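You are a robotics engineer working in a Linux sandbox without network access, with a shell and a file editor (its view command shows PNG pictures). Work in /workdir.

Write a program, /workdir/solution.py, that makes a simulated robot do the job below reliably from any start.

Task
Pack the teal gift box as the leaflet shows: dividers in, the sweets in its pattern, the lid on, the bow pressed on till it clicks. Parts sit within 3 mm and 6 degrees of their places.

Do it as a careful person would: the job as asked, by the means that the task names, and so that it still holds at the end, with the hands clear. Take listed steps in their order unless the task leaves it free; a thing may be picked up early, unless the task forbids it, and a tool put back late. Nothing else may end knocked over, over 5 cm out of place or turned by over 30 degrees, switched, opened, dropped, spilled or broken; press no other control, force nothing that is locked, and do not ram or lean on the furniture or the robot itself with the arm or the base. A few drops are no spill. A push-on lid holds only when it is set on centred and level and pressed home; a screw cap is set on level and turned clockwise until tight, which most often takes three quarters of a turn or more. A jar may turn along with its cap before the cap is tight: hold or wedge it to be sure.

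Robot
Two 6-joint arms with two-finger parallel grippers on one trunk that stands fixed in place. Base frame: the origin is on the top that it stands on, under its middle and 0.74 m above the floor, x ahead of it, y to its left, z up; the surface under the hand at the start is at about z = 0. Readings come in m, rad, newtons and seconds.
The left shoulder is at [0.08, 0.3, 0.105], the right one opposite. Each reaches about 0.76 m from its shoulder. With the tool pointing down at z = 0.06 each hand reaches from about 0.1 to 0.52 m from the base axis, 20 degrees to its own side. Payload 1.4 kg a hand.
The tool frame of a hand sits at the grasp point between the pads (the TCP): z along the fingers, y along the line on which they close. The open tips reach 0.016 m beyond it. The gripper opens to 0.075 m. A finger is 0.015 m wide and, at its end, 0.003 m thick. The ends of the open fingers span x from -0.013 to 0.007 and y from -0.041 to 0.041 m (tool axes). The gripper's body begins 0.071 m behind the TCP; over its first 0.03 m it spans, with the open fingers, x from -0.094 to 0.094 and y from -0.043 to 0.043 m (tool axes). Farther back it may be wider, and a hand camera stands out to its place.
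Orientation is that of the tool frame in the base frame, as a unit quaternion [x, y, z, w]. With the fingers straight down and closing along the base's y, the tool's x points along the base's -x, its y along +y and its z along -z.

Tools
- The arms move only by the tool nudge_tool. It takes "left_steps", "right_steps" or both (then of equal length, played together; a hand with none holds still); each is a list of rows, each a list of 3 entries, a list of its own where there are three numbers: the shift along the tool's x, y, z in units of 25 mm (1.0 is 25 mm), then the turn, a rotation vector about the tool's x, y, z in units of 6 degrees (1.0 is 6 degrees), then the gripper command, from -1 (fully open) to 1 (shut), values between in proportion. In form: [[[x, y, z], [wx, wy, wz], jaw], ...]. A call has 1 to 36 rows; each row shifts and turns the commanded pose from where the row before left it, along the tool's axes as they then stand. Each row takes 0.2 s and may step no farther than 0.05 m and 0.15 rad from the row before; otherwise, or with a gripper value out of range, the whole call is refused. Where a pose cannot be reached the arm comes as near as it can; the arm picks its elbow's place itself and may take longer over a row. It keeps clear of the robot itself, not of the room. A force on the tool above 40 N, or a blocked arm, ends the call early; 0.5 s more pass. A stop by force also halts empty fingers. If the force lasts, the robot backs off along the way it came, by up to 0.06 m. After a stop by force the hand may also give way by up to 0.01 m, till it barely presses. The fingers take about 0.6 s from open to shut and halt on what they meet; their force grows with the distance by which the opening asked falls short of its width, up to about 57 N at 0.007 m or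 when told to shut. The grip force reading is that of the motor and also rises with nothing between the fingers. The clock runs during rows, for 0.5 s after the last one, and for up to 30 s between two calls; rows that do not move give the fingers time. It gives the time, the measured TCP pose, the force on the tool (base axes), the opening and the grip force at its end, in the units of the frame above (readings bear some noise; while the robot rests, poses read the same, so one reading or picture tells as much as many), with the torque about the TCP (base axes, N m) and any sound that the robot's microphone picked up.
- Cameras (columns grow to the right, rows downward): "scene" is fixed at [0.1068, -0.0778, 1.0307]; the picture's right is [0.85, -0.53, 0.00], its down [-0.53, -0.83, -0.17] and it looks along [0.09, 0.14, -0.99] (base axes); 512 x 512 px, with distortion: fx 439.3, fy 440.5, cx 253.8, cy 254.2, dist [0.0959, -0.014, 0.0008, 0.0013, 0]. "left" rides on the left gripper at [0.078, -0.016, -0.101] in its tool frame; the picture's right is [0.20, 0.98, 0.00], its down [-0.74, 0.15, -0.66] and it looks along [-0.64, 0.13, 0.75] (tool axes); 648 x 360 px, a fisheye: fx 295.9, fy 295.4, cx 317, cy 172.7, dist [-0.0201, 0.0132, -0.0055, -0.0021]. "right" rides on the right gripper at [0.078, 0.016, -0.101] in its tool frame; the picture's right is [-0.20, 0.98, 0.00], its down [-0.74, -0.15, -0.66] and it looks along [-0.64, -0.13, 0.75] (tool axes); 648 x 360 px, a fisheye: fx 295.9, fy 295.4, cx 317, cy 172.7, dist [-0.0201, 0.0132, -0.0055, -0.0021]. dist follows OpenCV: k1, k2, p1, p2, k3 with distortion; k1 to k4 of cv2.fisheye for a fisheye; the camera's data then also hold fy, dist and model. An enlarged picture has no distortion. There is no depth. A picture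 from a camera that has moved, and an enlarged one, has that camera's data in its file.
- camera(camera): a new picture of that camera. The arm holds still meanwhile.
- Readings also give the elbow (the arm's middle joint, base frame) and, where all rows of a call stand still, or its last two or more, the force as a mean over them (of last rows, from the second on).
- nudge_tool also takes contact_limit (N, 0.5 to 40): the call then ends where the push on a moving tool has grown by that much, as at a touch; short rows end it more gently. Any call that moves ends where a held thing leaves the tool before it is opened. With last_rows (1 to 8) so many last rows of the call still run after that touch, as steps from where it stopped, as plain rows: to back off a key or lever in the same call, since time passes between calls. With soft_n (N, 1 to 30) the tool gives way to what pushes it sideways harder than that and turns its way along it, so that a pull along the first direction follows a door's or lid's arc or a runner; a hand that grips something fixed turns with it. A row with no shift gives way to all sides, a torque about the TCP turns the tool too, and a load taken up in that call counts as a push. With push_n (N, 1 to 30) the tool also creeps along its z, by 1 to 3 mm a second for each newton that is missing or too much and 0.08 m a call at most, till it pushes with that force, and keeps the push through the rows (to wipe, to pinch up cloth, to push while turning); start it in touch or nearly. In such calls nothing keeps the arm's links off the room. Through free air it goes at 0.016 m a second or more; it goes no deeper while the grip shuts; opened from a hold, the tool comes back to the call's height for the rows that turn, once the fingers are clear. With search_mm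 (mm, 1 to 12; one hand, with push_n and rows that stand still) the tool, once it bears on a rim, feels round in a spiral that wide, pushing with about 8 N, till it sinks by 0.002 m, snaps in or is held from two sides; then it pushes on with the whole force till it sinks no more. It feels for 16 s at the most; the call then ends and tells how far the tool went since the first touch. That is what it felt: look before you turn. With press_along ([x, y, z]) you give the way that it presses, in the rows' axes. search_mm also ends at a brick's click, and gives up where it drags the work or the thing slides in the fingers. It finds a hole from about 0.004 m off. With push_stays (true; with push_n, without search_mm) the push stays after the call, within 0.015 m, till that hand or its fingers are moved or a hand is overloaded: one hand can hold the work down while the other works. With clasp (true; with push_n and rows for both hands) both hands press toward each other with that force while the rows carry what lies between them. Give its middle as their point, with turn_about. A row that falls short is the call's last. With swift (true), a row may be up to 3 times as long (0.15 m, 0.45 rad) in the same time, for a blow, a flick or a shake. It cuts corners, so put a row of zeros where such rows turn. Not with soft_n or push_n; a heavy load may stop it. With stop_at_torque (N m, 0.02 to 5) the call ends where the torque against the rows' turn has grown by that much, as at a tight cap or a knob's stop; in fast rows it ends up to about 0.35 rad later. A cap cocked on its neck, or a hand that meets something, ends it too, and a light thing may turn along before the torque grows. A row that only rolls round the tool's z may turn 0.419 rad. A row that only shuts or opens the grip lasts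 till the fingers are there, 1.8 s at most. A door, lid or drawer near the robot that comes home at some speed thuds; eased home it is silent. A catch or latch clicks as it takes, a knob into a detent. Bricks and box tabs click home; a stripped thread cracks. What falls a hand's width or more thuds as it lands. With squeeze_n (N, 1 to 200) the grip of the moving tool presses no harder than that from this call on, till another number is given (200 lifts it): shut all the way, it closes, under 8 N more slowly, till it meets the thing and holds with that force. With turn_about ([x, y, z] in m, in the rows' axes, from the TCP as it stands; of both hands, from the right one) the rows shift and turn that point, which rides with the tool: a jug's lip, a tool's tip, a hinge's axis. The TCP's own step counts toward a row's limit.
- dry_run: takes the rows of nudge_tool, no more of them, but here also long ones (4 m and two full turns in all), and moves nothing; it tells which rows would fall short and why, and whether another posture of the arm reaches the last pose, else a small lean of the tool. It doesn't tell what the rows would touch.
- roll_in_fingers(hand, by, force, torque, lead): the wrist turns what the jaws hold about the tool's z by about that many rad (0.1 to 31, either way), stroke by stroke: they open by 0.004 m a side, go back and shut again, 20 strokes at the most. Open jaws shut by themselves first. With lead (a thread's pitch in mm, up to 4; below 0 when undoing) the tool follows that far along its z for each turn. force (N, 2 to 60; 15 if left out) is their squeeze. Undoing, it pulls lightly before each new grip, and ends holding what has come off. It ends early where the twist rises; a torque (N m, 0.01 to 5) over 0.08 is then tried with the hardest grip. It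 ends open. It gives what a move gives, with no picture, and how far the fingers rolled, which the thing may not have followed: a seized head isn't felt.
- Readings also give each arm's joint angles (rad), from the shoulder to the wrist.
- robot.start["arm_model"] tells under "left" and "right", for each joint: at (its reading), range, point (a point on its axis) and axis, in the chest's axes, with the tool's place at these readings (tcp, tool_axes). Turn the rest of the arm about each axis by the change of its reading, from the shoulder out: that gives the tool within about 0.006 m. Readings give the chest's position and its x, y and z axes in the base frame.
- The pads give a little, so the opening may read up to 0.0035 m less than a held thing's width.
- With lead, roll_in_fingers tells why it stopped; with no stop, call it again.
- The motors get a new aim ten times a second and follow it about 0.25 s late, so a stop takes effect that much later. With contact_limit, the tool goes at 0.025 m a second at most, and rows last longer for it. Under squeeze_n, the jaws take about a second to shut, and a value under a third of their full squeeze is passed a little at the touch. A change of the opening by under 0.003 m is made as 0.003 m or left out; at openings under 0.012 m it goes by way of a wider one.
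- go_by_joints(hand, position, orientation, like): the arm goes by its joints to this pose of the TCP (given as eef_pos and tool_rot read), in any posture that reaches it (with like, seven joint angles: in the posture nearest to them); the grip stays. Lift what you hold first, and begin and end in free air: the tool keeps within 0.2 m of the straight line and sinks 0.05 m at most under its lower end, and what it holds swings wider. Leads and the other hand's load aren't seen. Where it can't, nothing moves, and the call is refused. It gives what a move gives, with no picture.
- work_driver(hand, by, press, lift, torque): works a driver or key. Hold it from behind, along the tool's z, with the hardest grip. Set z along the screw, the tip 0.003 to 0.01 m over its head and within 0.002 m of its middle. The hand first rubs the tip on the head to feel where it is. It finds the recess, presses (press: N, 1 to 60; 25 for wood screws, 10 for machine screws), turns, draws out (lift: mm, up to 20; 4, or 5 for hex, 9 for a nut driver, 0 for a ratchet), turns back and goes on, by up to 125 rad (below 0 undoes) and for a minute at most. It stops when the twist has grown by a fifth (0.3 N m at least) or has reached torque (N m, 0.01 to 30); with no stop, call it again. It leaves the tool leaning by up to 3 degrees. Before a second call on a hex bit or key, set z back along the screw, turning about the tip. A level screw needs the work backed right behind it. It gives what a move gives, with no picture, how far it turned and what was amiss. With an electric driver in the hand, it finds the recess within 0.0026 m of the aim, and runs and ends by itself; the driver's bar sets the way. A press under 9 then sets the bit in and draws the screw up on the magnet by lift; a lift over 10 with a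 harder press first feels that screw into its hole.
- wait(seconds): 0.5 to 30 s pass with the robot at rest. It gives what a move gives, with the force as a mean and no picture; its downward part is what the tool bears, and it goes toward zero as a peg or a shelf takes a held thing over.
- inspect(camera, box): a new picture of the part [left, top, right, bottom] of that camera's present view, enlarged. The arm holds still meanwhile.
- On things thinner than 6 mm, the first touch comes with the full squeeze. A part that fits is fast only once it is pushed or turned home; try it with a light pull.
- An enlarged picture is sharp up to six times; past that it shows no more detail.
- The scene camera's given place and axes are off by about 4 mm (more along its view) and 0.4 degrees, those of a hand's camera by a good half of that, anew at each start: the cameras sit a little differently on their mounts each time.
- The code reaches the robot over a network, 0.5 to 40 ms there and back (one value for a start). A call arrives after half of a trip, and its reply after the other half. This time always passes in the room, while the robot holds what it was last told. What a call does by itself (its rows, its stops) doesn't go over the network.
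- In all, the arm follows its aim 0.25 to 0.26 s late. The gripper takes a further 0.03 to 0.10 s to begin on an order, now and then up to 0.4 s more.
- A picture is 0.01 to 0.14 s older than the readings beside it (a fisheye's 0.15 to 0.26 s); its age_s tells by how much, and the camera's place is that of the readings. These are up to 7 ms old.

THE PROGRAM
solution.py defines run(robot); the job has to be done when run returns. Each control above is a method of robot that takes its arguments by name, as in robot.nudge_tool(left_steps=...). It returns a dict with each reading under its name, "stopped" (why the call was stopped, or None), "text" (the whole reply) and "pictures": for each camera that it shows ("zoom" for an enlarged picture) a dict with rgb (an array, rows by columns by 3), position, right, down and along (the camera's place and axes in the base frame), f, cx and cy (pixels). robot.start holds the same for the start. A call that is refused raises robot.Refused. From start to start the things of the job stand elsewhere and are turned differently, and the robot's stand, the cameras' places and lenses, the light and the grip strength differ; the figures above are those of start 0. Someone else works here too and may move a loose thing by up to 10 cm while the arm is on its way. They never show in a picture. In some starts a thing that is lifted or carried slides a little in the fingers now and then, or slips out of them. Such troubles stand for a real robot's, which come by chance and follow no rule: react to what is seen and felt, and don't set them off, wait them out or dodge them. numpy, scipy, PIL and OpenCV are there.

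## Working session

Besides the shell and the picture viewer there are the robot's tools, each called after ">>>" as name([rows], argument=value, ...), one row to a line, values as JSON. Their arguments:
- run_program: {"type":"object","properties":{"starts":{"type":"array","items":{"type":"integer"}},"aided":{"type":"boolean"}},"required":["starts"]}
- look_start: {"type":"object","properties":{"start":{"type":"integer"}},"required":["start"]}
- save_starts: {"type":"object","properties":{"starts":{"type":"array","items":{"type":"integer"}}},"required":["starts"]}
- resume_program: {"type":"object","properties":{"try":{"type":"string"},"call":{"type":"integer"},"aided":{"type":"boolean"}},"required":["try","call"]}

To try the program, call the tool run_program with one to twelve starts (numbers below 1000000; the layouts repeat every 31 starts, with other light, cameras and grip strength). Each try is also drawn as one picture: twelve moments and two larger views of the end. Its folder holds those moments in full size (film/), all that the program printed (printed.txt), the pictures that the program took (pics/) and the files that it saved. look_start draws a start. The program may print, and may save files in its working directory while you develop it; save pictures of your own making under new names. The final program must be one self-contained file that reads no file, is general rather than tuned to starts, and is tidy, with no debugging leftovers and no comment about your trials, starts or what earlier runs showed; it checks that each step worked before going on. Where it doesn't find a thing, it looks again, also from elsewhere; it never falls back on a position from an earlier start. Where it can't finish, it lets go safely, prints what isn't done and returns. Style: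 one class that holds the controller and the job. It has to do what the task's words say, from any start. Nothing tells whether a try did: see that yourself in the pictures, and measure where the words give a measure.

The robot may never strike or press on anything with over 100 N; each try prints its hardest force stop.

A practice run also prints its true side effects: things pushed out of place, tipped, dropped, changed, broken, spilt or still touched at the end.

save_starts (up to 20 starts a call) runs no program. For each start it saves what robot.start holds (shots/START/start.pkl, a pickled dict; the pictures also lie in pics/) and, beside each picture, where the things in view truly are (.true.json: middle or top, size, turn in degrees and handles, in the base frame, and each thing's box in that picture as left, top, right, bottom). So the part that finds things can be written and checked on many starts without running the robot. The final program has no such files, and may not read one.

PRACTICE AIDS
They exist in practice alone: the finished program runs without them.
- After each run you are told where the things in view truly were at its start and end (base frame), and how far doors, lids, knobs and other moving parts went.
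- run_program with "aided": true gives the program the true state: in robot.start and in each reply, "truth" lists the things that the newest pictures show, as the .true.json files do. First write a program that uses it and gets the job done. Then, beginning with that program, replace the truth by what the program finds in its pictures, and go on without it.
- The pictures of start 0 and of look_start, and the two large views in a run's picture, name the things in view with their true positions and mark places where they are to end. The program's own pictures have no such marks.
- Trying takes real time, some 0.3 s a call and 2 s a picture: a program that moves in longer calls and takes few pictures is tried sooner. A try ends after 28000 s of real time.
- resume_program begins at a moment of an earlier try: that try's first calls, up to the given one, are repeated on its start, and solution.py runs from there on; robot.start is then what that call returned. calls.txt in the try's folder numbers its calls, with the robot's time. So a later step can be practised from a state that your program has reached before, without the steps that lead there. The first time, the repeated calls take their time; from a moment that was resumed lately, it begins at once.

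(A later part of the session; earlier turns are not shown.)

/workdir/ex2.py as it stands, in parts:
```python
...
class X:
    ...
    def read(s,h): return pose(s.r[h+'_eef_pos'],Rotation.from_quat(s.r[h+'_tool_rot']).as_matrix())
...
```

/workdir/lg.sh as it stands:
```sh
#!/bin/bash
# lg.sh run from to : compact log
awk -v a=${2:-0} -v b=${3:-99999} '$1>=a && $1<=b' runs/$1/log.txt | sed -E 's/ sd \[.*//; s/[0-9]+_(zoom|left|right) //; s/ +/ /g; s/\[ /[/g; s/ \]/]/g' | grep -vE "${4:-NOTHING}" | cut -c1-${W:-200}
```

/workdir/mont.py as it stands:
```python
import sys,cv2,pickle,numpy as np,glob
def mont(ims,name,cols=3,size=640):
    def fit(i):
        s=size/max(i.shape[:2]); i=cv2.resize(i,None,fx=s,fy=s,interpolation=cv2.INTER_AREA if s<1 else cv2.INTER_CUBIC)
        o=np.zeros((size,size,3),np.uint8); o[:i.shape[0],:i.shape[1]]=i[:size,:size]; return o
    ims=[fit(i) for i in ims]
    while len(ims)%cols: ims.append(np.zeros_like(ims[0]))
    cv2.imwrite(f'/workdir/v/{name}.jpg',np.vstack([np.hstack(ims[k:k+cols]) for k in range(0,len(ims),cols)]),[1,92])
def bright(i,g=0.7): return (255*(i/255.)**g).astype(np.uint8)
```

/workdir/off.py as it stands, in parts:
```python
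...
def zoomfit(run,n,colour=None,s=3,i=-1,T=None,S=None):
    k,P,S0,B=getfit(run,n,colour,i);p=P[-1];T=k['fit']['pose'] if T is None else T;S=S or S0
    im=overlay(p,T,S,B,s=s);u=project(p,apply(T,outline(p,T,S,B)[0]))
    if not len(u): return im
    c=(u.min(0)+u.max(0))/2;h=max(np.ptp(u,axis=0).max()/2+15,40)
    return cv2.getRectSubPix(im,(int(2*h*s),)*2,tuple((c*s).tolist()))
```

>>> run_program(starts=[38,46,41,31,35,53,55,61], aided=true)

```text
start 38: the program ran to its end; ended at 854 s after 424 calls; force stops 0; side effects: none; picture: runs/020_start38/film.png
truly, at the start (base frame, m): teal gift box middle [0.228, 0.124, 0.013], turned 77.0 degrees; long divider middle [0.184, 0.367, 0.017], turned -87.0 degrees; long divider middle [0.219, 0.369, 0.017], turned -87.0 degrees; short divider middle [0.253, 0.371, 0.017], turned -87.0 degrees; short divider middle [0.288, 0.373, 0.017], turned -87.0 degrees; short divider middle [0.323, 0.375, 0.017], turned -87.0 degrees; chocolate sweet middle [0.239, -0.107, 0.019], turned -91.0 degrees; chocolate sweet middle [0.238, -0.167, 0.019], turned -54.0 degrees; chocolate sweet middle [0.237, -0.227, 0.019], turned -17.0 degrees; chocolate sweet middle [0.236, -0.287, 0.019], turned 20.0 degrees; coconut sweet middle [0.299, -0.108, 0.019], turned -54.0 degrees; coconut sweet middle [0.298, -0.168, 0.019], turned -17.0 degrees; coconut sweet middle [0.297, -0.228, 0.019], turned 20.0 degrees; coconut sweet middle [0.296, -0.288, 0.019], turned 57.0 degrees; pink sweet middle [0.359, -0.109, 0.019], turned -17.0 degrees; pink sweet middle [0.358, -0.169, 0.019], turned 20.0 degrees
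truly, at the end (base frame, m): teal gift box middle [0.228, 0.124, 0.013], turned 77.0 degrees; long divider middle [0.201, 0.114, 0.025], turned 77.0 degrees; long divider middle [0.248, 0.109, 0.025], turned 78.0 degrees; short divider middle [0.253, 0.371, 0.017], turned -86.0 degrees; short divider middle [0.288, 0.373, 0.017], turned -86.0 degrees; short divider middle [0.323, 0.375, 0.017], turned -86.0 degrees; chocolate sweet middle [0.239, -0.107, 0.019], turned -91.0 degrees; chocolate sweet middle [0.238, -0.167, 0.019], turned -54.0 degrees; chocolate sweet middle [0.237, -0.227, 0.019], turned -17.0 degrees; chocolate sweet middle [0.236, -0.287, 0.019], turned 20.0 degrees; coconut sweet middle [0.299, -0.108, 0.019], turned -54.0 degrees; coconut sweet middle [0.298, -0.168, 0.019], turned -17.0 degrees; coconut sweet middle [0.297, -0.228, 0.019], turned 20.0 degrees; coconut sweet middle [0.296, -0.288, 0.019], turned 57.0 degrees; pink sweet middle [0.359, -0.109, 0.019], turned -17.0 degrees; pink sweet middle [0.358, -0.169, 0.019], turned 20.0 degrees
(places)} of the {kind.name} parts could not be placed")
<run_path>.Unfinished: 2 of the long parts could not be placed

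real 937 s cpu 43

start 46: the program ran to its end; ended at 1025 s after 505 calls; force stops 0; side effects: none; picture: runs/020_start46/film.png
truly, at the start (base frame, m): teal gift box middle [0.252, 0.186, 0.013], turned 88.0 degrees; long divider middle [0.143, 0.427, 0.017], turned -77.0 degrees; long divider middle [0.177, 0.434, 0.017], turned -77.0 degrees; short divider middle [0.211, 0.442, 0.017], turned -77.0 degrees; short divider middle [0.246, 0.45, 0.017], turned -77.0 degrees; short divider middle [0.28, 0.457, 0.017], turned -77.0 degrees; chocolate sweet middle [0.168, 0.02, 0.019], turned -89.0 degrees; chocolate sweet middle [0.168, -0.04, 0.019], turned -52.0 degrees; chocolate sweet middle [0.169, -0.1, 0.019], turned -15.0 degrees; chocolate sweet middle [0.17, -0.16, 0.019], turned 22.0 degrees; coconut sweet middle [0.228, 0.02, 0.019], turned -52.0 degrees; coconut sweet middle [0.228, -0.04, 0.019], turned -15.0 degrees; coconut sweet middle [0.229, -0.1, 0.019], turned 22.0 degrees; coconut sweet middle [0.23, -0.16, 0.019], turned 59.0 degrees; pink sweet middle [0.288, 0.021, 0.019], turned -15.0 degrees; pink sweet middle [0.288, -0.039, 0.019], turned 22.0 degrees
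truly, at the end (base frame, m): teal gift box middle [0.261, 0.233, 0.013], turned 84.0 degrees; long divider middle [0.248, 0.214, 0.018], turned 85.0 degrees; long divider middle [0.237, 0.236, 0.014], turned 84.0 degrees; short divider middle [0.209, 0.441, 0.017], turned -77.0 degrees; short divider middle [0.243, 0.449, 0.017], turned -77.0 degrees; short divider middle [0.277, 0.457, 0.017], turned -77.0 degrees; chocolate sweet middle [0.168, 0.02, 0.019], turned -89.0 degrees; chocolate sweet middle [0.168, -0.04, 0.019], turned -52.0 degrees; chocolate sweet middle [0.169, -0.1, 0.019], turned -15.0 degrees; chocolate sweet middle [0.17, -0.16, 0.019], turned 22.0 degrees; coconut sweet middle [0.228, 0.02, 0.019], turned -52.0 degrees; coconut sweet middle [0.228, -0.04, 0.019], turned -15.0 degrees; coconut sweet middle [0.229, -0.1, 0.019], turned 22.0 degrees; coconut sweet middle [0.23, -0.16, 0.019], turned 59.0 degrees; pink sweet middle [0.288, 0.021, 0.019], turned -15.0 degrees; pink sweet middle [0.288, -0.039, 0.019], turned 22.0 degrees
(places)} of the {kind.name} parts could not be placed")
<run_path>.Unfinished: 2 of the long parts could not be placed

real 1182 s cpu 50

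start 41: the program ran to its end; ended at 1482 s after 846 calls; force stops 0; side effects: none; picture: runs/020_start41/film.png
truly, at the start (base frame, m): teal gift box middle [0.208, 0.238, 0.013], turned -93.0 degrees; long divider middle [0.204, 0.467, 0.017], turned -64.0 degrees; long divider middle [0.236, 0.482, 0.017], turned -64.0 degrees; short divider middle [0.267, 0.498, 0.017], turned -64.0 degrees; short divider middle [0.299, 0.513, 0.017], turned -64.0 degrees; short divider middle [0.33, 0.528, 0.017], turned -64.0 degrees; chocolate sweet middle [0.185, 0.005, 0.019], turned -100.0 degrees; chocolate sweet middle [0.174, -0.054, 0.019], turned -63.0 degrees; chocolate sweet middle [0.163, -0.113, 0.019], turned -26.0 degrees; chocolate sweet middle [0.152, -0.172, 0.019], turned 11.0 degrees; coconut sweet middle [0.244, -0.005, 0.019], turned -63.0 degrees; coconut sweet middle [0.233, -0.064, 0.019], turned -26.0 degrees; coconut sweet middle [0.222, -0.123, 0.019], turned 11.0 degrees; coconut sweet middle [0.211, -0.182, 0.019], turned 48.0 degrees; pink sweet middle [0.303, -0.016, 0.019], turned -26.0 degrees; pink sweet middle [0.292, -0.075, 0.019], turned 11.0 degrees
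truly, at the end (base frame, m): teal gift box middle [0.206, 0.235, 0.013], turned -93.0 degrees; long divider middle [0.183, 0.237, 0.014], turned 87.0 degrees; long divider middle [0.23, 0.235, 0.014], turned 87.0 degrees; short divider middle [0.208, 0.282, 0.014], turned 177.0 degrees; short divider middle [0.206, 0.235, 0.014], turned 177.0 degrees; short divider middle [0.204, 0.189, 0.014], turned 177.0 degrees; chocolate sweet middle [0.155, 0.167, 0.02], turned -73.0 degrees; chocolate sweet middle [0.163, 0.306, 0.02], turned -34.0 degrees; chocolate sweet middle [0.257, 0.304, 0.02], turned 60.0 degrees; chocolate sweet middle [0.25, 0.163, 0.02], turned 68.0 degrees; coconut sweet middle [0.21, 0.306, 0.02], turned 23.0 degrees; coconut sweet middle [0.159, 0.214, 0.02], turned 122.0 degrees; coconut sweet middle [0.255, 0.257, 0.02], turned 78.0 degrees; coconut sweet middle [0.2, 0.159, 0.02], turned 103.0 degrees; pink sweet middle [0.16, 0.262, 0.02], turned -44.0 degrees; pink sweet middle [0.207, 0.259, 0.02], turned 98.0 degrees
(places)} of the {kind.name} parts could not be placed")
<run_path>.Unfinished: 1 of the pink parts could not be placed

real 2074 s cpu 134

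start 31: the program ran to its end; ended at 1248 s after 637 calls; force stops 0; side effects: none; picture: runs/020_start31/film.png
truly, at the start (base frame, m): teal gift box middle [0.16, 0.069, 0.013], turned 81.0 degrees; long divider middle [0.168, 0.349, 0.017], turned -69.0 degrees; long divider middle [0.201, 0.362, 0.017], turned -69.0 degrees; short divider middle [0.234, 0.375, 0.017], turned -69.0 degrees; short divider middle [0.266, 0.387, 0.017], turned -69.0 degrees; short divider middle [0.299, 0.4, 0.017], turned -69.0 degrees; chocolate sweet middle [0.179, -0.108, 0.019], turned -86.0 degrees; chocolate sweet middle [0.183, -0.168, 0.019], turned -49.0 degrees; chocolate sweet middle [0.187, -0.228, 0.019], turned -12.0 degrees; chocolate sweet middle [0.192, -0.288, 0.019], turned 25.0 degrees; coconut sweet middle [0.239, -0.104, 0.019], turned -49.0 degrees; coconut sweet middle [0.243, -0.164, 0.019], turned -12.0 degrees; coconut sweet middle [0.247, -0.223, 0.019], turned 25.0 degrees; coconut sweet middle [0.252, -0.283, 0.019], turned 62.0 degrees; pink sweet middle [0.299, -0.099, 0.019], turned -12.0 degrees; pink sweet middle [0.303, -0.159, 0.019], turned 25.0 degrees
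truly, at the end (base frame, m): teal gift box middle [0.211, 0.092, 0.013], turned 81.0 degrees; long divider middle [0.169, 0.346, 0.017], turned -69.0 degrees; long divider middle [0.234, 0.088, 0.014], turned 81.0 degrees; short divider middle [0.191, 0.119, 0.014], turned -99.0 degrees; short divider middle [0.203, 0.045, 0.014], turned 171.0 degrees; short divider middle [0.211, 0.092, 0.02], turned 171.0 degrees; chocolate sweet middle [0.179, -0.108, 0.019], turned -86.0 degrees; chocolate sweet middle [0.183, -0.168, 0.019], turned -49.0 degrees; chocolate sweet middle [0.187, -0.228, 0.019], turned -12.0 degrees; chocolate sweet middle [0.192, -0.288, 0.019], turned 25.0 degrees; coconut sweet middle [0.239, -0.104, 0.019], turned -49.0 degrees; coconut sweet middle [0.243, -0.164, 0.019], turned -12.0 degrees; coconut sweet middle [0.247, -0.223, 0.019], turned 25.0 degrees; coconut sweet middle [0.252, -0.283, 0.019], turned 62.0 degrees; pink sweet middle [0.299, -0.099, 0.019], turned -12.0 degrees; pink sweet middle [0.303, -0.159, 0.019], turned 25.0 degrees
places)} of the {kind.name} parts could not be placed")
<run_path>.Unfinished: 3 of the short parts could not be placed

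real 1434 s cpu 60

start 35: the program ran to its end; ended at 920 s after 486 calls; force stops 0; side effects: none; picture: runs/020_start35/film.png
truly, at the start (base frame, m): teal gift box middle [0.249, 0.219, 0.013], turned 133.0 degrees; long divider middle [0.143, 0.488, 0.017], turned -98.0 degrees; long divider middle [0.177, 0.484, 0.017], turned -98.0 degrees; short divider middle [0.212, 0.479, 0.017], turned -98.0 degrees; short divider middle [0.247, 0.474, 0.017], turned -98.0 degrees; short divider middle [0.281, 0.469, 0.017], turned -98.0 degrees; chocolate sweet middle [0.193, 0.005, 0.019], turned -88.0 degrees; chocolate sweet middle [0.196, -0.055, 0.019], turned -51.0 degrees; chocolate sweet middle [0.198, -0.115, 0.019], turned -14.0 degrees; chocolate sweet middle [0.201, -0.175, 0.019], turned 23.0 degrees; coconut sweet middle [0.253, 0.007, 0.019], turned -51.0 degrees; coconut sweet middle [0.256, -0.053, 0.019], turned -14.0 degrees; coconut sweet middle [0.258, -0.113, 0.019], turned 23.0 degrees; coconut sweet middle [0.261, -0.173, 0.019], turned 60.0 degrees; pink sweet middle [0.313, 0.009, 0.019], turned -14.0 degrees; pink sweet middle [0.316, -0.051, 0.019], turned 23.0 degrees
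truly, at the end (base frame, m): teal gift box middle [0.252, 0.218, 0.013], turned 133.0 degrees; long divider middle [0.269, 0.234, 0.014], turned 133.0 degrees; long divider middle [0.235, 0.202, 0.014], turned 133.0 degrees; short divider middle [0.22, 0.253, 0.014], turned -137.0 degrees; short divider middle [0.252, 0.218, 0.014], turned -137.0 degrees; short divider middle [0.284, 0.184, 0.014], turned -137.0 degrees; chocolate sweet middle [0.193, 0.005, 0.019], turned -88.0 degrees; chocolate sweet middle [0.196, -0.055, 0.019], turned -51.0 degrees; chocolate sweet middle [0.198, -0.115, 0.019], turned -14.0 degrees; chocolate sweet middle [0.201, -0.175, 0.019], turned 23.0 degrees; coconut sweet middle [0.253, 0.007, 0.019], turned -51.0 degrees; coconut sweet middle [0.256, -0.053, 0.019], turned -14.0 degrees; coconut sweet middle [0.258, -0.113, 0.019], turned 23.0 degrees; coconut sweet middle [0.261, -0.173, 0.019], turned 60.0 degrees; pink sweet middle [0.313, 0.009, 0.019], turned -14.0 degrees; pink sweet middle [0.316, -0.051, 0.019], turned 23.0 degrees
places)} of the {kind.name} parts could not be placed")
<run_path>.Unfinished: 1 of the short parts could not be placed

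real 1077 s cpu 46

start 53: the program ran to its end; ended at 1111 s after 545 calls; force stops 0; side effects: none; picture: runs/020_start53/film.png
truly, at the start (base frame, m): teal gift box middle [0.214, -0.061, 0.013], turned 38.0 degrees; long divider middle [0.22, 0.178, 0.017], turned -73.0 degrees; long divider middle [0.254, 0.188, 0.017], turned -73.0 degrees; short divider middle [0.287, 0.198, 0.017], turned -73.0 degrees; short divider middle [0.321, 0.208, 0.017], turned -73.0 degrees; short divider middle [0.354, 0.218, 0.017], turned -73.0 degrees; chocolate sweet middle [0.24, -0.301, 0.019], turned -109.0 degrees; chocolate sweet middle [0.22, -0.358, 0.019], turned -72.0 degrees; chocolate sweet middle [0.201, -0.415, 0.019], turned -35.0 degrees; chocolate sweet middle [0.182, -0.471, 0.019], turned 2.0 degrees; coconut sweet middle [0.296, -0.32, 0.019], turned -72.0 degrees; coconut sweet middle [0.277, -0.377, 0.019], turned -35.0 degrees; coconut sweet middle [0.258, -0.434, 0.019], turned 2.0 degrees; coconut sweet middle [0.238, -0.491, 0.019], turned 39.0 degrees; pink sweet middle [0.353, -0.34, 0.019], turned -35.0 degrees; pink sweet middle [0.334, -0.396, 0.019], turned 2.0 degrees
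truly, at the end (base frame, m): teal gift box middle [0.216, -0.066, 0.013], turned 38.0 degrees; long divider middle [0.202, -0.047, 0.014], turned -142.0 degrees; long divider middle [0.23, -0.084, 0.014], turned 38.0 degrees; short divider middle [0.253, -0.037, 0.014], turned -52.0 degrees; short divider middle [0.216, -0.066, 0.014], turned -52.0 degrees; chocolate sweet middle [0.24, -0.301, 0.019], turned -109.0 degrees; chocolate sweet middle [0.22, -0.358, 0.019], turned -72.0 degrees; chocolate sweet middle [0.201, -0.415, 0.019], turned -35.0 degrees; chocolate sweet middle [0.182, -0.471, 0.019], turned 2.0 degrees; coconut sweet middle [0.296, -0.32, 0.019], turned -72.0 degrees; coconut sweet middle [0.277, -0.377, 0.019], turned -35.0 degrees; coconut sweet middle [0.258, -0.434, 0.019], turned 2.0 degrees; coconut sweet middle [0.238, -0.491, 0.019], turned 39.0 degrees; pink sweet middle [0.353, -0.34, 0.019], turned -35.0 degrees; pink sweet middle [0.334, -0.396, 0.019], turned 2.0 degrees; pink sweet middle [0.315, -0.453, 0.019], turned 39.0 degrees
places)} of the {kind.name} parts could not be placed")
<run_path>.Unfinished: 2 of the short parts could not be placed

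real 1298 s cpu 54

start 55: the program ran to its end; ended at 684 s after 343 calls; force stops 0; side effects: none; picture: runs/020_start55/film.png
truly, at the start (base frame, m): teal gift box middle [0.223, 0.212, 0.013], turned 99.0 degrees; long divider middle [0.123, 0.469, 0.017], turned -86.0 degrees; long divider middle [0.158, 0.472, 0.017], turned -86.0 degrees; short divider middle [0.193, 0.475, 0.017], turned -86.0 degrees; short divider middle [0.228, 0.477, 0.017], turned -86.0 degrees; short divider middle [0.262, 0.48, 0.017], turned -86.0 degrees; chocolate sweet middle [0.32, -0.001, 0.019], turned -85.0 degrees; chocolate sweet middle [0.326, -0.061, 0.019], turned -48.0 degrees; chocolate sweet middle [0.332, -0.121, 0.019], turned -11.0 degrees; chocolate sweet middle [0.337, -0.18, 0.019], turned 26.0 degrees; coconut sweet middle [0.38, 0.005, 0.019], turned -48.0 degrees; coconut sweet middle [0.386, -0.055, 0.019], turned -11.0 degrees; coconut sweet middle [0.391, -0.115, 0.019], turned 26.0 degrees; coconut sweet middle [0.397, -0.175, 0.019], turned 63.0 degrees; pink sweet middle [0.44, 0.01, 0.019], turned -11.0 degrees; pink sweet middle [0.445, -0.049, 0.019], turned 26.0 degrees
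truly, at the end (base frame, m): teal gift box middle [0.223, 0.212, 0.013], turned 99.0 degrees; long divider middle [0.246, 0.215, 0.014], turned 98.0 degrees; long divider middle [0.203, 0.193, 0.025], turned 99.0 degrees; short divider middle [0.193, 0.475, 0.017], turned -86.0 degrees; short divider middle [0.228, 0.477, 0.017], turned -86.0 degrees; short divider middle [0.262, 0.48, 0.017], turned -86.0 degrees; chocolate sweet middle [0.32, -0.001, 0.019], turned -85.0 degrees; chocolate sweet middle [0.326, -0.061, 0.019], turned -48.0 degrees; chocolate sweet middle [0.332, -0.121, 0.019], turned -11.0 degrees; chocolate sweet middle [0.337, -0.18, 0.019], turned 26.0 degrees; coconut sweet middle [0.38, 0.005, 0.019], turned -48.0 degrees; coconut sweet middle [0.386, -0.055, 0.019], turned -11.0 degrees; coconut sweet middle [0.391, -0.115, 0.019], turned 26.0 degrees; coconut sweet middle [0.397, -0.175, 0.019], turned 63.0 degrees; pink sweet middle [0.44, 0.01, 0.019], turned -11.0 degrees; pink sweet middle [0.445, -0.049, 0.019], turned 26.0 degrees
(places)} of the {kind.name} parts could not be placed")
<run_path>.Unfinished: 1 of the long parts could not be placed

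real 786 s cpu 35

start 61: the program ran to its end; ended at 1066 s after 569 calls; force stops 0; side effects: none; picture: runs/020_start61/film.png
truly, at the start (base frame, m): teal gift box middle [0.245, 0.221, 0.013], turned -165.0 degrees; long divider middle [0.177, 0.503, 0.017], turned -101.0 degrees; long divider middle [0.211, 0.496, 0.017], turned -101.0 degrees; short divider middle [0.245, 0.489, 0.017], turned -101.0 degrees; short divider middle [0.28, 0.483, 0.017], turned -101.0 degrees; short divider middle [0.314, 0.476, 0.017], turned -101.0 degrees; chocolate sweet middle [0.221, 0.0, 0.019], turned -110.0 degrees; chocolate sweet middle [0.2, -0.056, 0.019], turned -73.0 degrees; chocolate sweet middle [0.179, -0.112, 0.019], turned -36.0 degrees; chocolate sweet middle [0.158, -0.168, 0.019], turned 1.0 degrees; coconut sweet middle [0.277, -0.02, 0.019], turned -73.0 degrees; coconut sweet middle [0.256, -0.077, 0.019], turned -36.0 degrees; coconut sweet middle [0.236, -0.133, 0.019], turned 1.0 degrees; coconut sweet middle [0.215, -0.189, 0.019], turned 38.0 degrees; pink sweet middle [0.333, -0.041, 0.019], turned -36.0 degrees; pink sweet middle [0.313, -0.097, 0.019], turned 1.0 degrees
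truly, at the end (base frame, m): teal gift box middle [0.246, 0.22, 0.013], turned -165.0 degrees; long divider middle [0.252, 0.198, 0.014], turned -165.0 degrees; long divider middle [0.24, 0.243, 0.014], turned -165.0 degrees; short divider middle [0.2, 0.208, 0.014], turned 105.0 degrees; short divider middle [0.246, 0.22, 0.014], turned 105.0 degrees; short divider middle [0.291, 0.232, 0.014], turned 105.0 degrees; chocolate sweet middle [0.221, 0.0, 0.019], turned -110.0 degrees; chocolate sweet middle [0.2, -0.056, 0.019], turned -73.0 degrees; chocolate sweet middle [0.179, -0.112, 0.019], turned -36.0 degrees; chocolate sweet middle [0.158, -0.168, 0.019], turned 1.0 degrees; coconut sweet middle [0.277, -0.02, 0.019], turned -73.0 degrees; coconut sweet middle [0.256, -0.077, 0.019], turned -36.0 degrees; coconut sweet middle [0.236, -0.133, 0.019], turned 1.0 degrees; coconut sweet middle [0.215, -0.189, 0.019], turned 38.0 degrees; pink sweet middle [0.333, -0.041, 0.019], turned -36.0 degrees; pink sweet middle [0.313, -0.097, 0.019], turned 1.0 degrees
places)} of the {kind.name} parts could not be placed")
<run_path>.Unfinished: 1 of the short parts could not be placed

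real 1276 s cpu 53
```

```bash
cd /workdir && for s in 38 46; do echo == $s; W=135 ./lg.sh 020_start$s 36 125 ' search| fit teal share 0.[89]| fit teal share 1' | sed 's/ source=.*//' | head -48; done
```

```text
== 38
36 t92 plan kind=long hand=left cost=0.406 grasp=[35. 0. 22.8] [0. 180. 0.]
38 t100 fit gold share 0.85 n 159 d [-4.7 1.2 -0.8] [0.1 0.2 0.2]
40 t103 fit gold share 0.88 n 187 d [-2. 0.5 -0.3] [-0. -0.1 -0.1]
40 t103 settle miss=[-0.9 -1.2 2.3 0.4 -0.1 -0.1] error=2.599
42 t106 fit gold share 0.88 n 183 d [0.1 0.1 -0.2] [-0. -0.1 -0.1]
42 t106 settle miss=[0.3 0.2 -1.2 0.1 0.2 0.] error=1.001
43 t108 down miss=[-0.2 0.3 -0.1] part=[214.8 362.4 8.] [0. -0. 93.6] F=[-0.7, 1.0, -0.4]
44 t110 grip opening=1.9 F=55.8 held=[-0.1 0. 0.1] [0. -0.1 0.]
49 t126 fit gold share 0.90 n 123 d [-0.2 0. 0.5] [-0.4 -0.6 0.]
52 t129 fit gold share 0.90 n 123 d [-0.1 -0. 0.] [-0.1 -0.6 -0.1]
52 t129 settle miss=[-1.1 1.4 1.4 0.4 0.2 0.] error=2.766
55 t132 fit gold share 0.90 n 122 d [-0. -0. -0.] [-0. -0.5 -0.1]
55 t132 settle miss=[-0.2 -0.9 -1.5 0.2 -0.3 0.2] error=1.922
58 t136 fit gold share 0.89 n 122 d [-0.2 0. -0.] [-0. -0.5 -0.1]
58 t136 settle miss=[-0.4 1.4 0.4 0.5 0.1 0.] error=2.336
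61 t139 fit gold share 0.88 n 121 d [-0.1 0. -0.] [-0. -0.3 -0.1]
61 t139 settle miss=[-0. -0.5 -0.8 0. -0.2 -0.1] error=1.144
61 t139 held held=[35.3 -0. 22.5] [-0.2 178.3 0.7] opening=1.9
62 t142 down miss=[0.5 -0.6 -13.3] F=[-1.1, 1.2, 9.2]
67 t148 fit gold share 0.90 n 188 d [-2.6 -0.6 0.2] [-0.8 -1.6 0.6]
67 t148 check miss=[1.8 1.3 13.3] tilt=1.843 est [1.8 -22.2 18.3] true [-10.1 -22.9 25.]
67 t148 failed fetched=('left', 0)
114 t245 plan kind=long hand=left cost=0.384 grasp=[35. 0. 22.8] [0. 180. 0.]
118 t262 fit gold share 0.86 n 167 d [-5.2 2.5 -0.4] [0.1 -0.1 -0.]
120 t265 fit gold share 0.85 n 182 d [-4. 0.8 -0.1] [0.1 -0.2 -0.]
120 t265 settle miss=[-0.1 -4. -1. 0. 0.2 -0.2] error=4.722
122 t268 fit gold share 0.87 n 182 d [-0. -0.3 -0.2] [-0. -0.1 0.]
122 t268 settle miss=[0. 0.7 -0.8 -0.1 0. 0.1] error=1.146
123 t270 down miss=[-0.1 -0.1 -0.6] part=[180.1 356. 8.] [0. -0. 93.3] F=[1.3, 4.0, 0.1]
124 t271 grip opening=1.9 F=55.6 held=[0.6 0. 0.9] [0. -0.1 0.]
== 46
36 t88 plan kind=long hand=left cost=0.37 grasp=[35. 0. 22.8] [0. 180. 0.]
38 t95 fit gold share 0.90 n 172 d [-4.3 -1.4 -2.1] [1.7 0.2 0.3]
40 t99 fit gold share 0.81 n 179 d [-2.9 -0.4 2.] [-1.1 0.1 0.1]
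40 t99 settle miss=[-0.6 -3.3 2.4 0.1 -0.9 0.2] error=5.267
42 t102 fit gold share 0.84 n 184 d [-0.1 -0.3 0.4] [-0.2 -0.1 0.]
42 t102 settle miss=[0.8 -0.7 0.7 -0. -0.5 -0.1] error=2.02
43 t104 down miss=[0.2 0.6 -0.4] part=[155.4 415.9 8.] [0. 0. 102.7] F=[2.2, 2.5, 1.1]
44 t105 grip opening=2.0 F=53.8 held=[-1.1 0. 0.4] [0. -0.3 0.]
49 t121 fit gold share 0.90 n 124 d [0.2 0. 0.9] [-0.5 -0.7 0.1]
52 t125 fit gold share 0.90 n 124 d [0.1 0. 0.2] [-0.1 -0.8 -0.1]
52 t125 settle miss=[0.1 -0.9 0.8 0.3 0. 0.1] error=1.588
55 t128 fit gold share 0.91 n 125 d [0.2 0. 0.1] [-0. -0.7 -0.1]
55 t128 settle miss=[-0.4 0.5 -0.3 0.5 0.1 0.1] error=1.554
58 t131 fit gold share 0.89 n 122 d [-0.1 0. -0.1] [-0.1 -0.5 -0.1]
58 t131 settle miss=[0.3 -0.6 -0.7 0.2 -0.2 0.1] error=1.315
58 t131 held held=[33.6 0. 22.4] [0. 177.9 0.8] opening=2.0
59 t134 down miss=[-0.9 0.6 -15.6] F=[-0.4, 1.0, 13.8]
64 t140 fit gold share 0.78 n 165 d [-1.3 -0.7 0.] [-0.1 -1. 0.5]
64 t140 check miss=[0. 0.2 15.4] tilt=1.211 est [0. -23.3 20.4] true [14.8 -22.5 25.]
64 t140 failed fetched=('left', 0)
111 t235 plan kind=long hand=left cost=0.385 grasp=[35. 0. 22.8] [0. 180. 0.]
115 t252 fit gold share 0.87 n 167 d [-3.3 -0.9 -0.8] [0.6 0.3 0.2]
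117 t256 fit gold share 0.80 n 175 d [-2.4 -0.3 1.1] [-0.8 0. 0.2]
117 t256 settle miss=[0.3 -1.7 1.4 0.1 -0.7 0.] error=3.113
119 t259 fit gold share 0.83 n 182 d [-0.1 -0.4 -0.1] [-0.1 0. -0.1]
119 t259 settle miss=[-0.2 -1. 0.4 -0.1 -0.1 -0.] error=1.434
120 t261 down miss=[0.3 0.6 -0.7] part=[189.3 424.4 8.] [-0. -0. 102.9] F=[0.4, 0.5, -0.8]
121 t262 grip opening=2.0 F=54.2 held=[-0.4 0. 0.6] [0. -0.1 0.]
```

```bash
cd /workdir && python - <<'E'
exec(open('/workdir/off.py').read())
run='020_start38'
ims=[zoomfit(run,n,'gold',s=2) for n in (38,42,61)]
mont(ims,'a',3,600)
E
```

```text
(no output)
```

View /workdir/v/a.jpg

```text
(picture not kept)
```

```bash
cd /workdir && for s in 31 35 53 55 61; do echo == $s; W=150 ./lg.sh 020_start$s 36 9999 ' search| fit | settle| grip' | sed -E 's/ source=.*//; s/ part=.*//; s/ t[0-9]+ / /; s/kind=//; s/hand=//; s/ \[0\. 180\. 0\.\]//; s/ F=.*//' | awk '/ plan /{printf "\n%s",$0;next}{$1="";printf " |%s",$0}' | cut -c1-330 | head -13; echo; done
```

```text
== 31

36 plan long left cost=0.605 grasp=[72. 0. 22.8] | down miss=[-0.4 -0.9 0.] | held held=[72.1 0.1 24.3] [-0.4 177.1 0.7] opening=1.9 | down miss=[0.6 -0.4 -2.3] | check miss=[1. 0.6 1.9] tilt=0.346 est [1. -22.9 6.9] true [0.5 -22.2 14.]
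71 plan long left cost=0.255 grasp=[-35. 0. 22.8] | down miss=[-0.3 -0. 0.2] | held held=[-34.7 -0.1 23.3] [-0. -178.2 -0.6] opening=1.9 | down miss=[-0.5 -0.2 -1.7] | check miss=[1.7 -0.7 0.9] tilt=0.262 est [1.7 22.8 5.9] true [0.6 -23.2 14.]
101 plan short left cost=0.241 grasp=[-9. 0. 22.8] | down miss=[0.7 0.3 0.] | held held=[-9.3 0.1 24.1] [-0. 179.3 0.7] opening=1.9 | down miss=[-0. 0.1 -7.8] | check miss=[-0.5 0.2 8.5] tilt=0.859 est [-0.2 -0.5 13.5] true [0. 0. 20.] | failed fetched=('left', 0)
177 plan short left cost=0.239 grasp=[-9. 0. 22.8] | down miss=[1.1 0.3 -0.2] | surprise value=82.785 | failed fetched=('left', 0)
286 plan short left cost=0.252 grasp=[-9. 0. 22.8] | down miss=[0.3 0.2 -0.1] | held held=[-9.2 -0. 23.4] [-0.1 179. 0.6] opening=1.9 | down miss=[0.4 0.5 -1.9] | check miss=[3.4 -1.5 0.1] tilt=0.357 est [-45.5 3.4 5.1] true [-47.7 0.5 14.] | failed fetched=('left', 1) | failed fetched=None | failed fetched=None | failed fetched

== 35
 | down miss=[0.3 0.3 -1.2] | held held=[34.3 -0. 23.] [0.1 179.4 0.8] opening=1.8 | down miss=[-0.8 0.5 -1.2] | check miss=[1.2 0.9 -0.7] tilt=0.706 est [1.2 -22.6 4.3] true [0.8 -22.6 14.]
60 plan long left cost=0.094 grasp=[-35. 0. 22.8] | down miss=[0.1 0.8 -0.6] | held held=[-35.1 0. 22.1] [0.1 179.2 0.7] opening=1.8 | down miss=[-0.5 1.2 0.3] | check miss=[1. 0.3 -0.6] tilt=0.264 est [1. 23.8 4.4] true [0.6 22.7 14.]
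84 plan short left cost=0.19 grasp=[-9. 0. 22.8] | down miss=[-0.9 -0.2 -1.1] | held held=[-8.6 0.1 24.] [0.2 179.6 0.2] opening=1.8 | down miss=[-0.4 0.3 -0.] | check miss=[-0.9 1.6 -1.8] tilt=0.697 est [-1.6 -0.9 3.2] true [-0. 0. 14.]
110 plan short left cost=0.168 grasp=[-9. 0. 22.8] | down miss=[-0.1 0.6 0.1] | held held=[-9.3 0. 22.1] [0.1 179.8 0.5] opening=1.8 | down miss=[-1.1 -0.3 -0.2] | check miss=[0.6 0.6 -1.6] tilt=0.714 est [-47.6 0.6 3.4] true [-46. 0.5 14.]
132 plan short left cost=0.207 grasp=[-9. 0. 22.8] | down miss=[-0.4 0.3 -0.6] | held held=[-8.5 0.1 24.1] [0.2 179.8 0.2] opening=1.8 | down miss=[0.1 0.7 -1.6] | check miss=[-1.4 2.2 -0.5] tilt=0.751 est [44.8 -1.4 4.5] true [46.7 0.2 14.] | failed fetched=('left', 0) | failed fetched=None | failed fetched=None | failed fetche

== 53
 | down miss=[-0.2 -0.2 0.7] | held held=[-34.8 0.2 23.] [-0.4 -179.2 -0.2] opening=1.9 | down miss=[-0.3 0.2 0.3] | check miss=[0.5 0.8 -0.9] tilt=0.301 est [0.5 -22.7 4.1] true [-0.7 -23.6 14.]
69 plan long left cost=0.217 grasp=[-35. 0. 22.8] | down miss=[0.7 -0.7 0.8] | held held=[-35.5 0. 22.1] [-0.2 -179.6 -0.5] opening=1.9 | down miss=[-0.5 1.4 -1.4] | check miss=[0.4 -0.7 1.2] tilt=0.253 est [0.4 22.8 6.2] true [0. 22.8 14.]
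91 plan short left cost=0.391 grasp=[-11.7 0. 22.6] [0. 170. 0.] | down miss=[-0.1 0.9 0.2] | held held=[-7. -0.1 22.6] [-0.3 -169.3 -0.1] opening=1.9 | down miss=[0.5 1.3 -3.7] | check miss=[0. 0.4 3.3] tilt=0.203 est [-0.4 0. 8.3] true [0. 0. 14.] | failed fetched=('left', 0)
133 plan short left cost=0.384 grasp=[-11.7 0. 22.6] [0. 170. 0.] | down miss=[-0.2 0.1 0.4] | failed fetched=('left', 0)
208 plan short left cost=0.396 grasp=[-11.7 0. 22.6] [0. 170. 0.] | down miss=[1.1 0.2 -0.3] | held held=[-6.9 -0.1 23.5] [-0.2 -169.6 -0.1] opening=1.9 | down miss=[0.5 1. -2.4] | check miss=[0.3 -0.3 1.3] tilt=0.102 est [-46.7 0.3 6.3] true [-46.8 -1.5 14.]
238 plan short left cost=0.364 grasp=[-11.7 0. 22.6] [0. 170. 0.] | down miss=[-0.9 0.3 0.8] | held held=[-8.3 -0.1 21.2] [-0.1 -179.5 -0.2] opening=1.9 | down miss=[1. 0.9 -2.9] | check miss=[-0.2 0.7 2.4] tilt=0.608 est [46.3 -0.2 7.4] true [47. 0.1 14.] | failed fetched=('left', 1)
308 plan short right cost=0.439 grasp=[-11.7 0. 22.6] [0. 170. 0.] | failed fetched=None
355 plan short right cost=0.47 grasp=[37. 0. 22.8] | failed fetched=None
402 plan short right cost=0.494 grasp=[37. 0. 22.8] | failed fetched=None
449 plan short right cost=0.432 grasp=[-11.7 0. 22.6] [0. 170. 0.] | failed fetched=None
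496 plan short right cost=0.958 grasp=[31.9 0. 21.9] [0. 161. 0.] | failed fetched=None
543 plan short right cost=3.079 grasp=[29.8 0. 21.1] [0. 153. 0.] | failed fetched=None

== 55
 | down miss=[-0.5 -1.4 0.5] | held held=[37.4 0. 21.7] [-0.3 178.5 0.7] opening=2.0 | down miss=[-1.1 0. -15.2] | check miss=[-0.2 -0. 15.] tilt=1.492 est [-0.2 -23.5 20.] true [15.6 -22.7 25.] | failed fetched=('left', 0)
107 plan long left cost=0.169 grasp=[-35. 0. 22.8] | down miss=[-0.3 -0.9 -0.6] | held held=[-34. -0. 22.5] [-0. 179.4 0.9] opening=2.0 | down miss=[0.4 0.5 -0.6] | check miss=[0.3 0.4 0.4] tilt=0.217 est [0.3 23.9 5.4] true [0.6 23.2 14.] | failed fetched=None | failed fetched=None | failed fetched=None | failed fetched=None | 

== 61

59 plan long left cost=0.124 grasp=[-35. 0. 22.8] | down miss=[0.4 -1.2 -0.3] | held held=[-33.3 0.2 21.4] [0.3 179.5 0.2] opening=2.1 | down miss=[1. 0.2 -0.1] | check miss=[-0.2 0.3 -0.3] tilt=0.447 est [-0.2 -23.2 4.7] true [-0.2 -23.8 14.]
88 plan long left cost=0.123 grasp=[-35. 0. 22.8] | down miss=[0.5 -0.7 -1.] | held held=[-34.2 0.1 22.8] [0.2 179.6 0.3] opening=2.1 | down miss=[0.9 -0.3 0.4] | check miss=[-0. 1. -1.4] tilt=0.519 est [-0. 24.5 3.6] true [-0.8 24. 14.]
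115 plan short left cost=0.163 grasp=[-9. 0. 22.8] | down miss=[-0.4 -1.2 -0.7] | held held=[-7.7 -0.1 23.3] [0.2 179.4 0.4] opening=2.1 | down miss=[-0.2 0.4 -0.5] | check miss=[-0.2 -0.9 0.5] tilt=0.215 est [0.9 -0.2 5.5] true [0. 0. 14.]
146 plan short left cost=0.134 grasp=[-9. 0. 22.8] | down miss=[0.1 0.6 -1.] | held held=[-8.8 -0.1 22.6] [0.2 179.7 0.2] opening=2.1 | down miss=[-0.4 -0.9 -1.7] | check miss=[2.6 0.7 1.4] tilt=0.308 est [-47.7 2.6 6.4] true [-46.8 -0.9 14.] | failed fetched=('left', 0)
223 plan short left cost=0.154 grasp=[-9. 0. 22.8] | down miss=[0.2 -0.1 -1.1] | failed fetched=('left', 0)
324 plan short left cost=0.183 grasp=[-9. 0. 22.8] | down miss=[-1.2 -0.1 -0.9] | held held=[-8.1 -0.1 23.7] [0.1 179.7 0.3] opening=1.8 | down miss=[-0.7 -0.3 -2.1] | check miss=[0.3 -0.7 0.9] tilt=0.36 est [47.7 0.3 5.9] true [46.6 -0.1 14.] | failed fetched=None | failed fetched=None | failed fetched=None | failed fetched=Non
```

```bash
cd /workdir && W=150 ./lg.sh 020_start31 36 80 ' fit teal| settle|grip'| grep -E 'search|plan|fit' | sed 's/ grasp=.*source/ src/' | sed -n '1,4p;10,16p'; echo; W=130 ./lg.sh 020_start53 133 208 'search' | head -36;  W=130 ./lg.sh 020_start53 300 320 | head
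```

```text
36 t91 search name=long looks=1 found=[[192.0, 345.0], [225.0, 358.0]]
36 t91 plan kind=long hand=left cost=0.605 src=[191.7 344.8 8.] [0. 0. -68.8] index=0
38 t100 fit gold share 0.85 n 168 d [-7.2 11.7 1.1] [-0. 0.4 -1.9]
41 t113 fit gold share 0.88 n 169 d [-1.4 -6.6 -1.4] [0.5 0.1 0.2]
62 t150 fit gold share 0.99 n 193 d [0.1 0.1 -0.4] [-0. -0.5 -0.1]
65 t153 fit gold share 1.00 n 193 d [0.1 0.1 -0.3] [-0. -0.4 -0.1]
71 t162 fit gold share 0.93 n 191 d [-0.7 -0.1 -0.3] [-0.5 0.4 0.3]
71 t162 search name=long looks=1 found=[[225.0, 358.0]]
71 t162 plan kind=long hand=left cost=0.255 src=[224.7 358.2 8.] [0. 0. -69.] index=0
73 t170 fit gold share 0.96 n 71 d [15.8 9.5 0.9] [0. 0. -2.1]
75 t175 fit gold share 0.90 n 121 d [1.1 0.2 -0.4] [-0.1 0.1 0.]

133 t251 plan kind=short hand=left cost=0.384 grasp=[-11.7 0. 22.6] [0. 170. 0.] source=[325.6 207.7 8.] [0. 0. -73.3] index=0
136 t266 fit gold share 1.00 n 105 d [2.3 2.3 0.2] [0.2 -0. -0.3]
138 t270 fit gold share 0.98 n 148 d [-0.2 0.2 0.5] [-0.1 0.1 0.1]
138 t270 settle miss=[0.3 -0.8 0.3 -0.1 -0. 0.2] error=1.097
139 t272 down miss=[-0.2 0.1 0.4] part=[328.2 206.3 8.] [0. 0. -73.5] F=[-3.2, 0.5, -0.9]
140 t273 grip opening=1.9 F=55.1 held=[0.4 0. -0.5] [0. 0. 0.]
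144 t282 fit teal share 0.98 n 392 d [-0.4 -1.9 -0.4] [0.2 0.2 -0.1]
144 t282 fit gold share 0.53 n 41 d [0.3 -0.1 0.2] [-0.1 0.4 0.2]
147 t286 fit teal share 0.95 n 338 d [0.1 -0.1 -0.1] [0. -0.1 -0.1]
147 t286 fit gold share 0.29 n 23 d [-1.8 -0.5 -2.] [-0.2 -1.9 0.8]
147 t286 fit gold share 0.56 n 48 d [-7.1 -2.1 1.5] [-5.7 6.6 1.5]
147 t286 settle miss=[2.9 -4.1 -1.8 -1.8 -8.7 -1.4] error=16.062
150 t289 fit teal share 0.94 n 353 d [-0.2 0.1 -0.] [-0.1 -0. 0.1]
150 t289 fit gold share 0.10 n 10 d [-8.4 -4.5 13.5] [3.7 -3.4 -0.5]
150 t289 fit gold share 0.50 n 50 d [-11.2 -4.6 7.5] [-7.4 5.8 2.1]
150 t289 settle miss=[8.2 -6.7 -6.6 -0.2 -9.5 -2.1] error=23.476
153 t293 fit teal share 0.95 n 304 d [0.7 -0.6 -0.7] [0.1 0. 0.]
153 t293 fit gold share 0.18 n 18 d [-0.1 -0. 0.1] [0.1 0.1 0.1]
153 t293 fit gold share 0.39 n 52 d [-17.7 -7.8 13.2] [10.7 -4. -0.3]
156 t296 fit teal share 0.94 n 310 d [-0.4 -0.3 0.2] [-0.1 0.2 -0.2]
156 t296 fit gold share 0.18 n 19 d [-1.7 -0. 0.5] [0.8 1.2 0.5]
156 t296 fit gold share 0.21 n 22 d [-3.9 0.2 0.9] [2. 2.7 1.1]
159 t300 fit teal share 0.94 n 316 d [0.3 -0.1 0.2] [0. 0. 0.]
159 t300 fit gold share 0.16 n 11 d [-1.9 -6.8 19.7] [0.8 11. 8.]
159 t300 fit gold share 0.33 n 36 d [-7.9 -11.2 17.] [11.6 -8.5 -0.7]
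159 t300 failed fetched=('left', 0)
208 t406 plan kind=short hand=left cost=0.396 grasp=[-11.7 0. 22.6] [0. 170. 0.] source=[324.6 208.2 8.] [0. 0. -73.2] index=1
308 t602 search name=short looks=4 found=[[451.0, -50.0]]
308 t602 plan kind=short hand=right cost=0.439 grasp=[-11.7 0. 22.6] [0. 170. 0.] source=[451.4 -49.8 8.] [0. 0. 7.9] index=1
310 t610 fit gold share 0.00 n 0 d [0. 0. 0.] [0. 0. 0.]
310 t610 failed fetched=None
310 t610 search name=short looks=0 found=[]
318 t620 search name=short looks=1 found=[[484.0, -110.0]]
```

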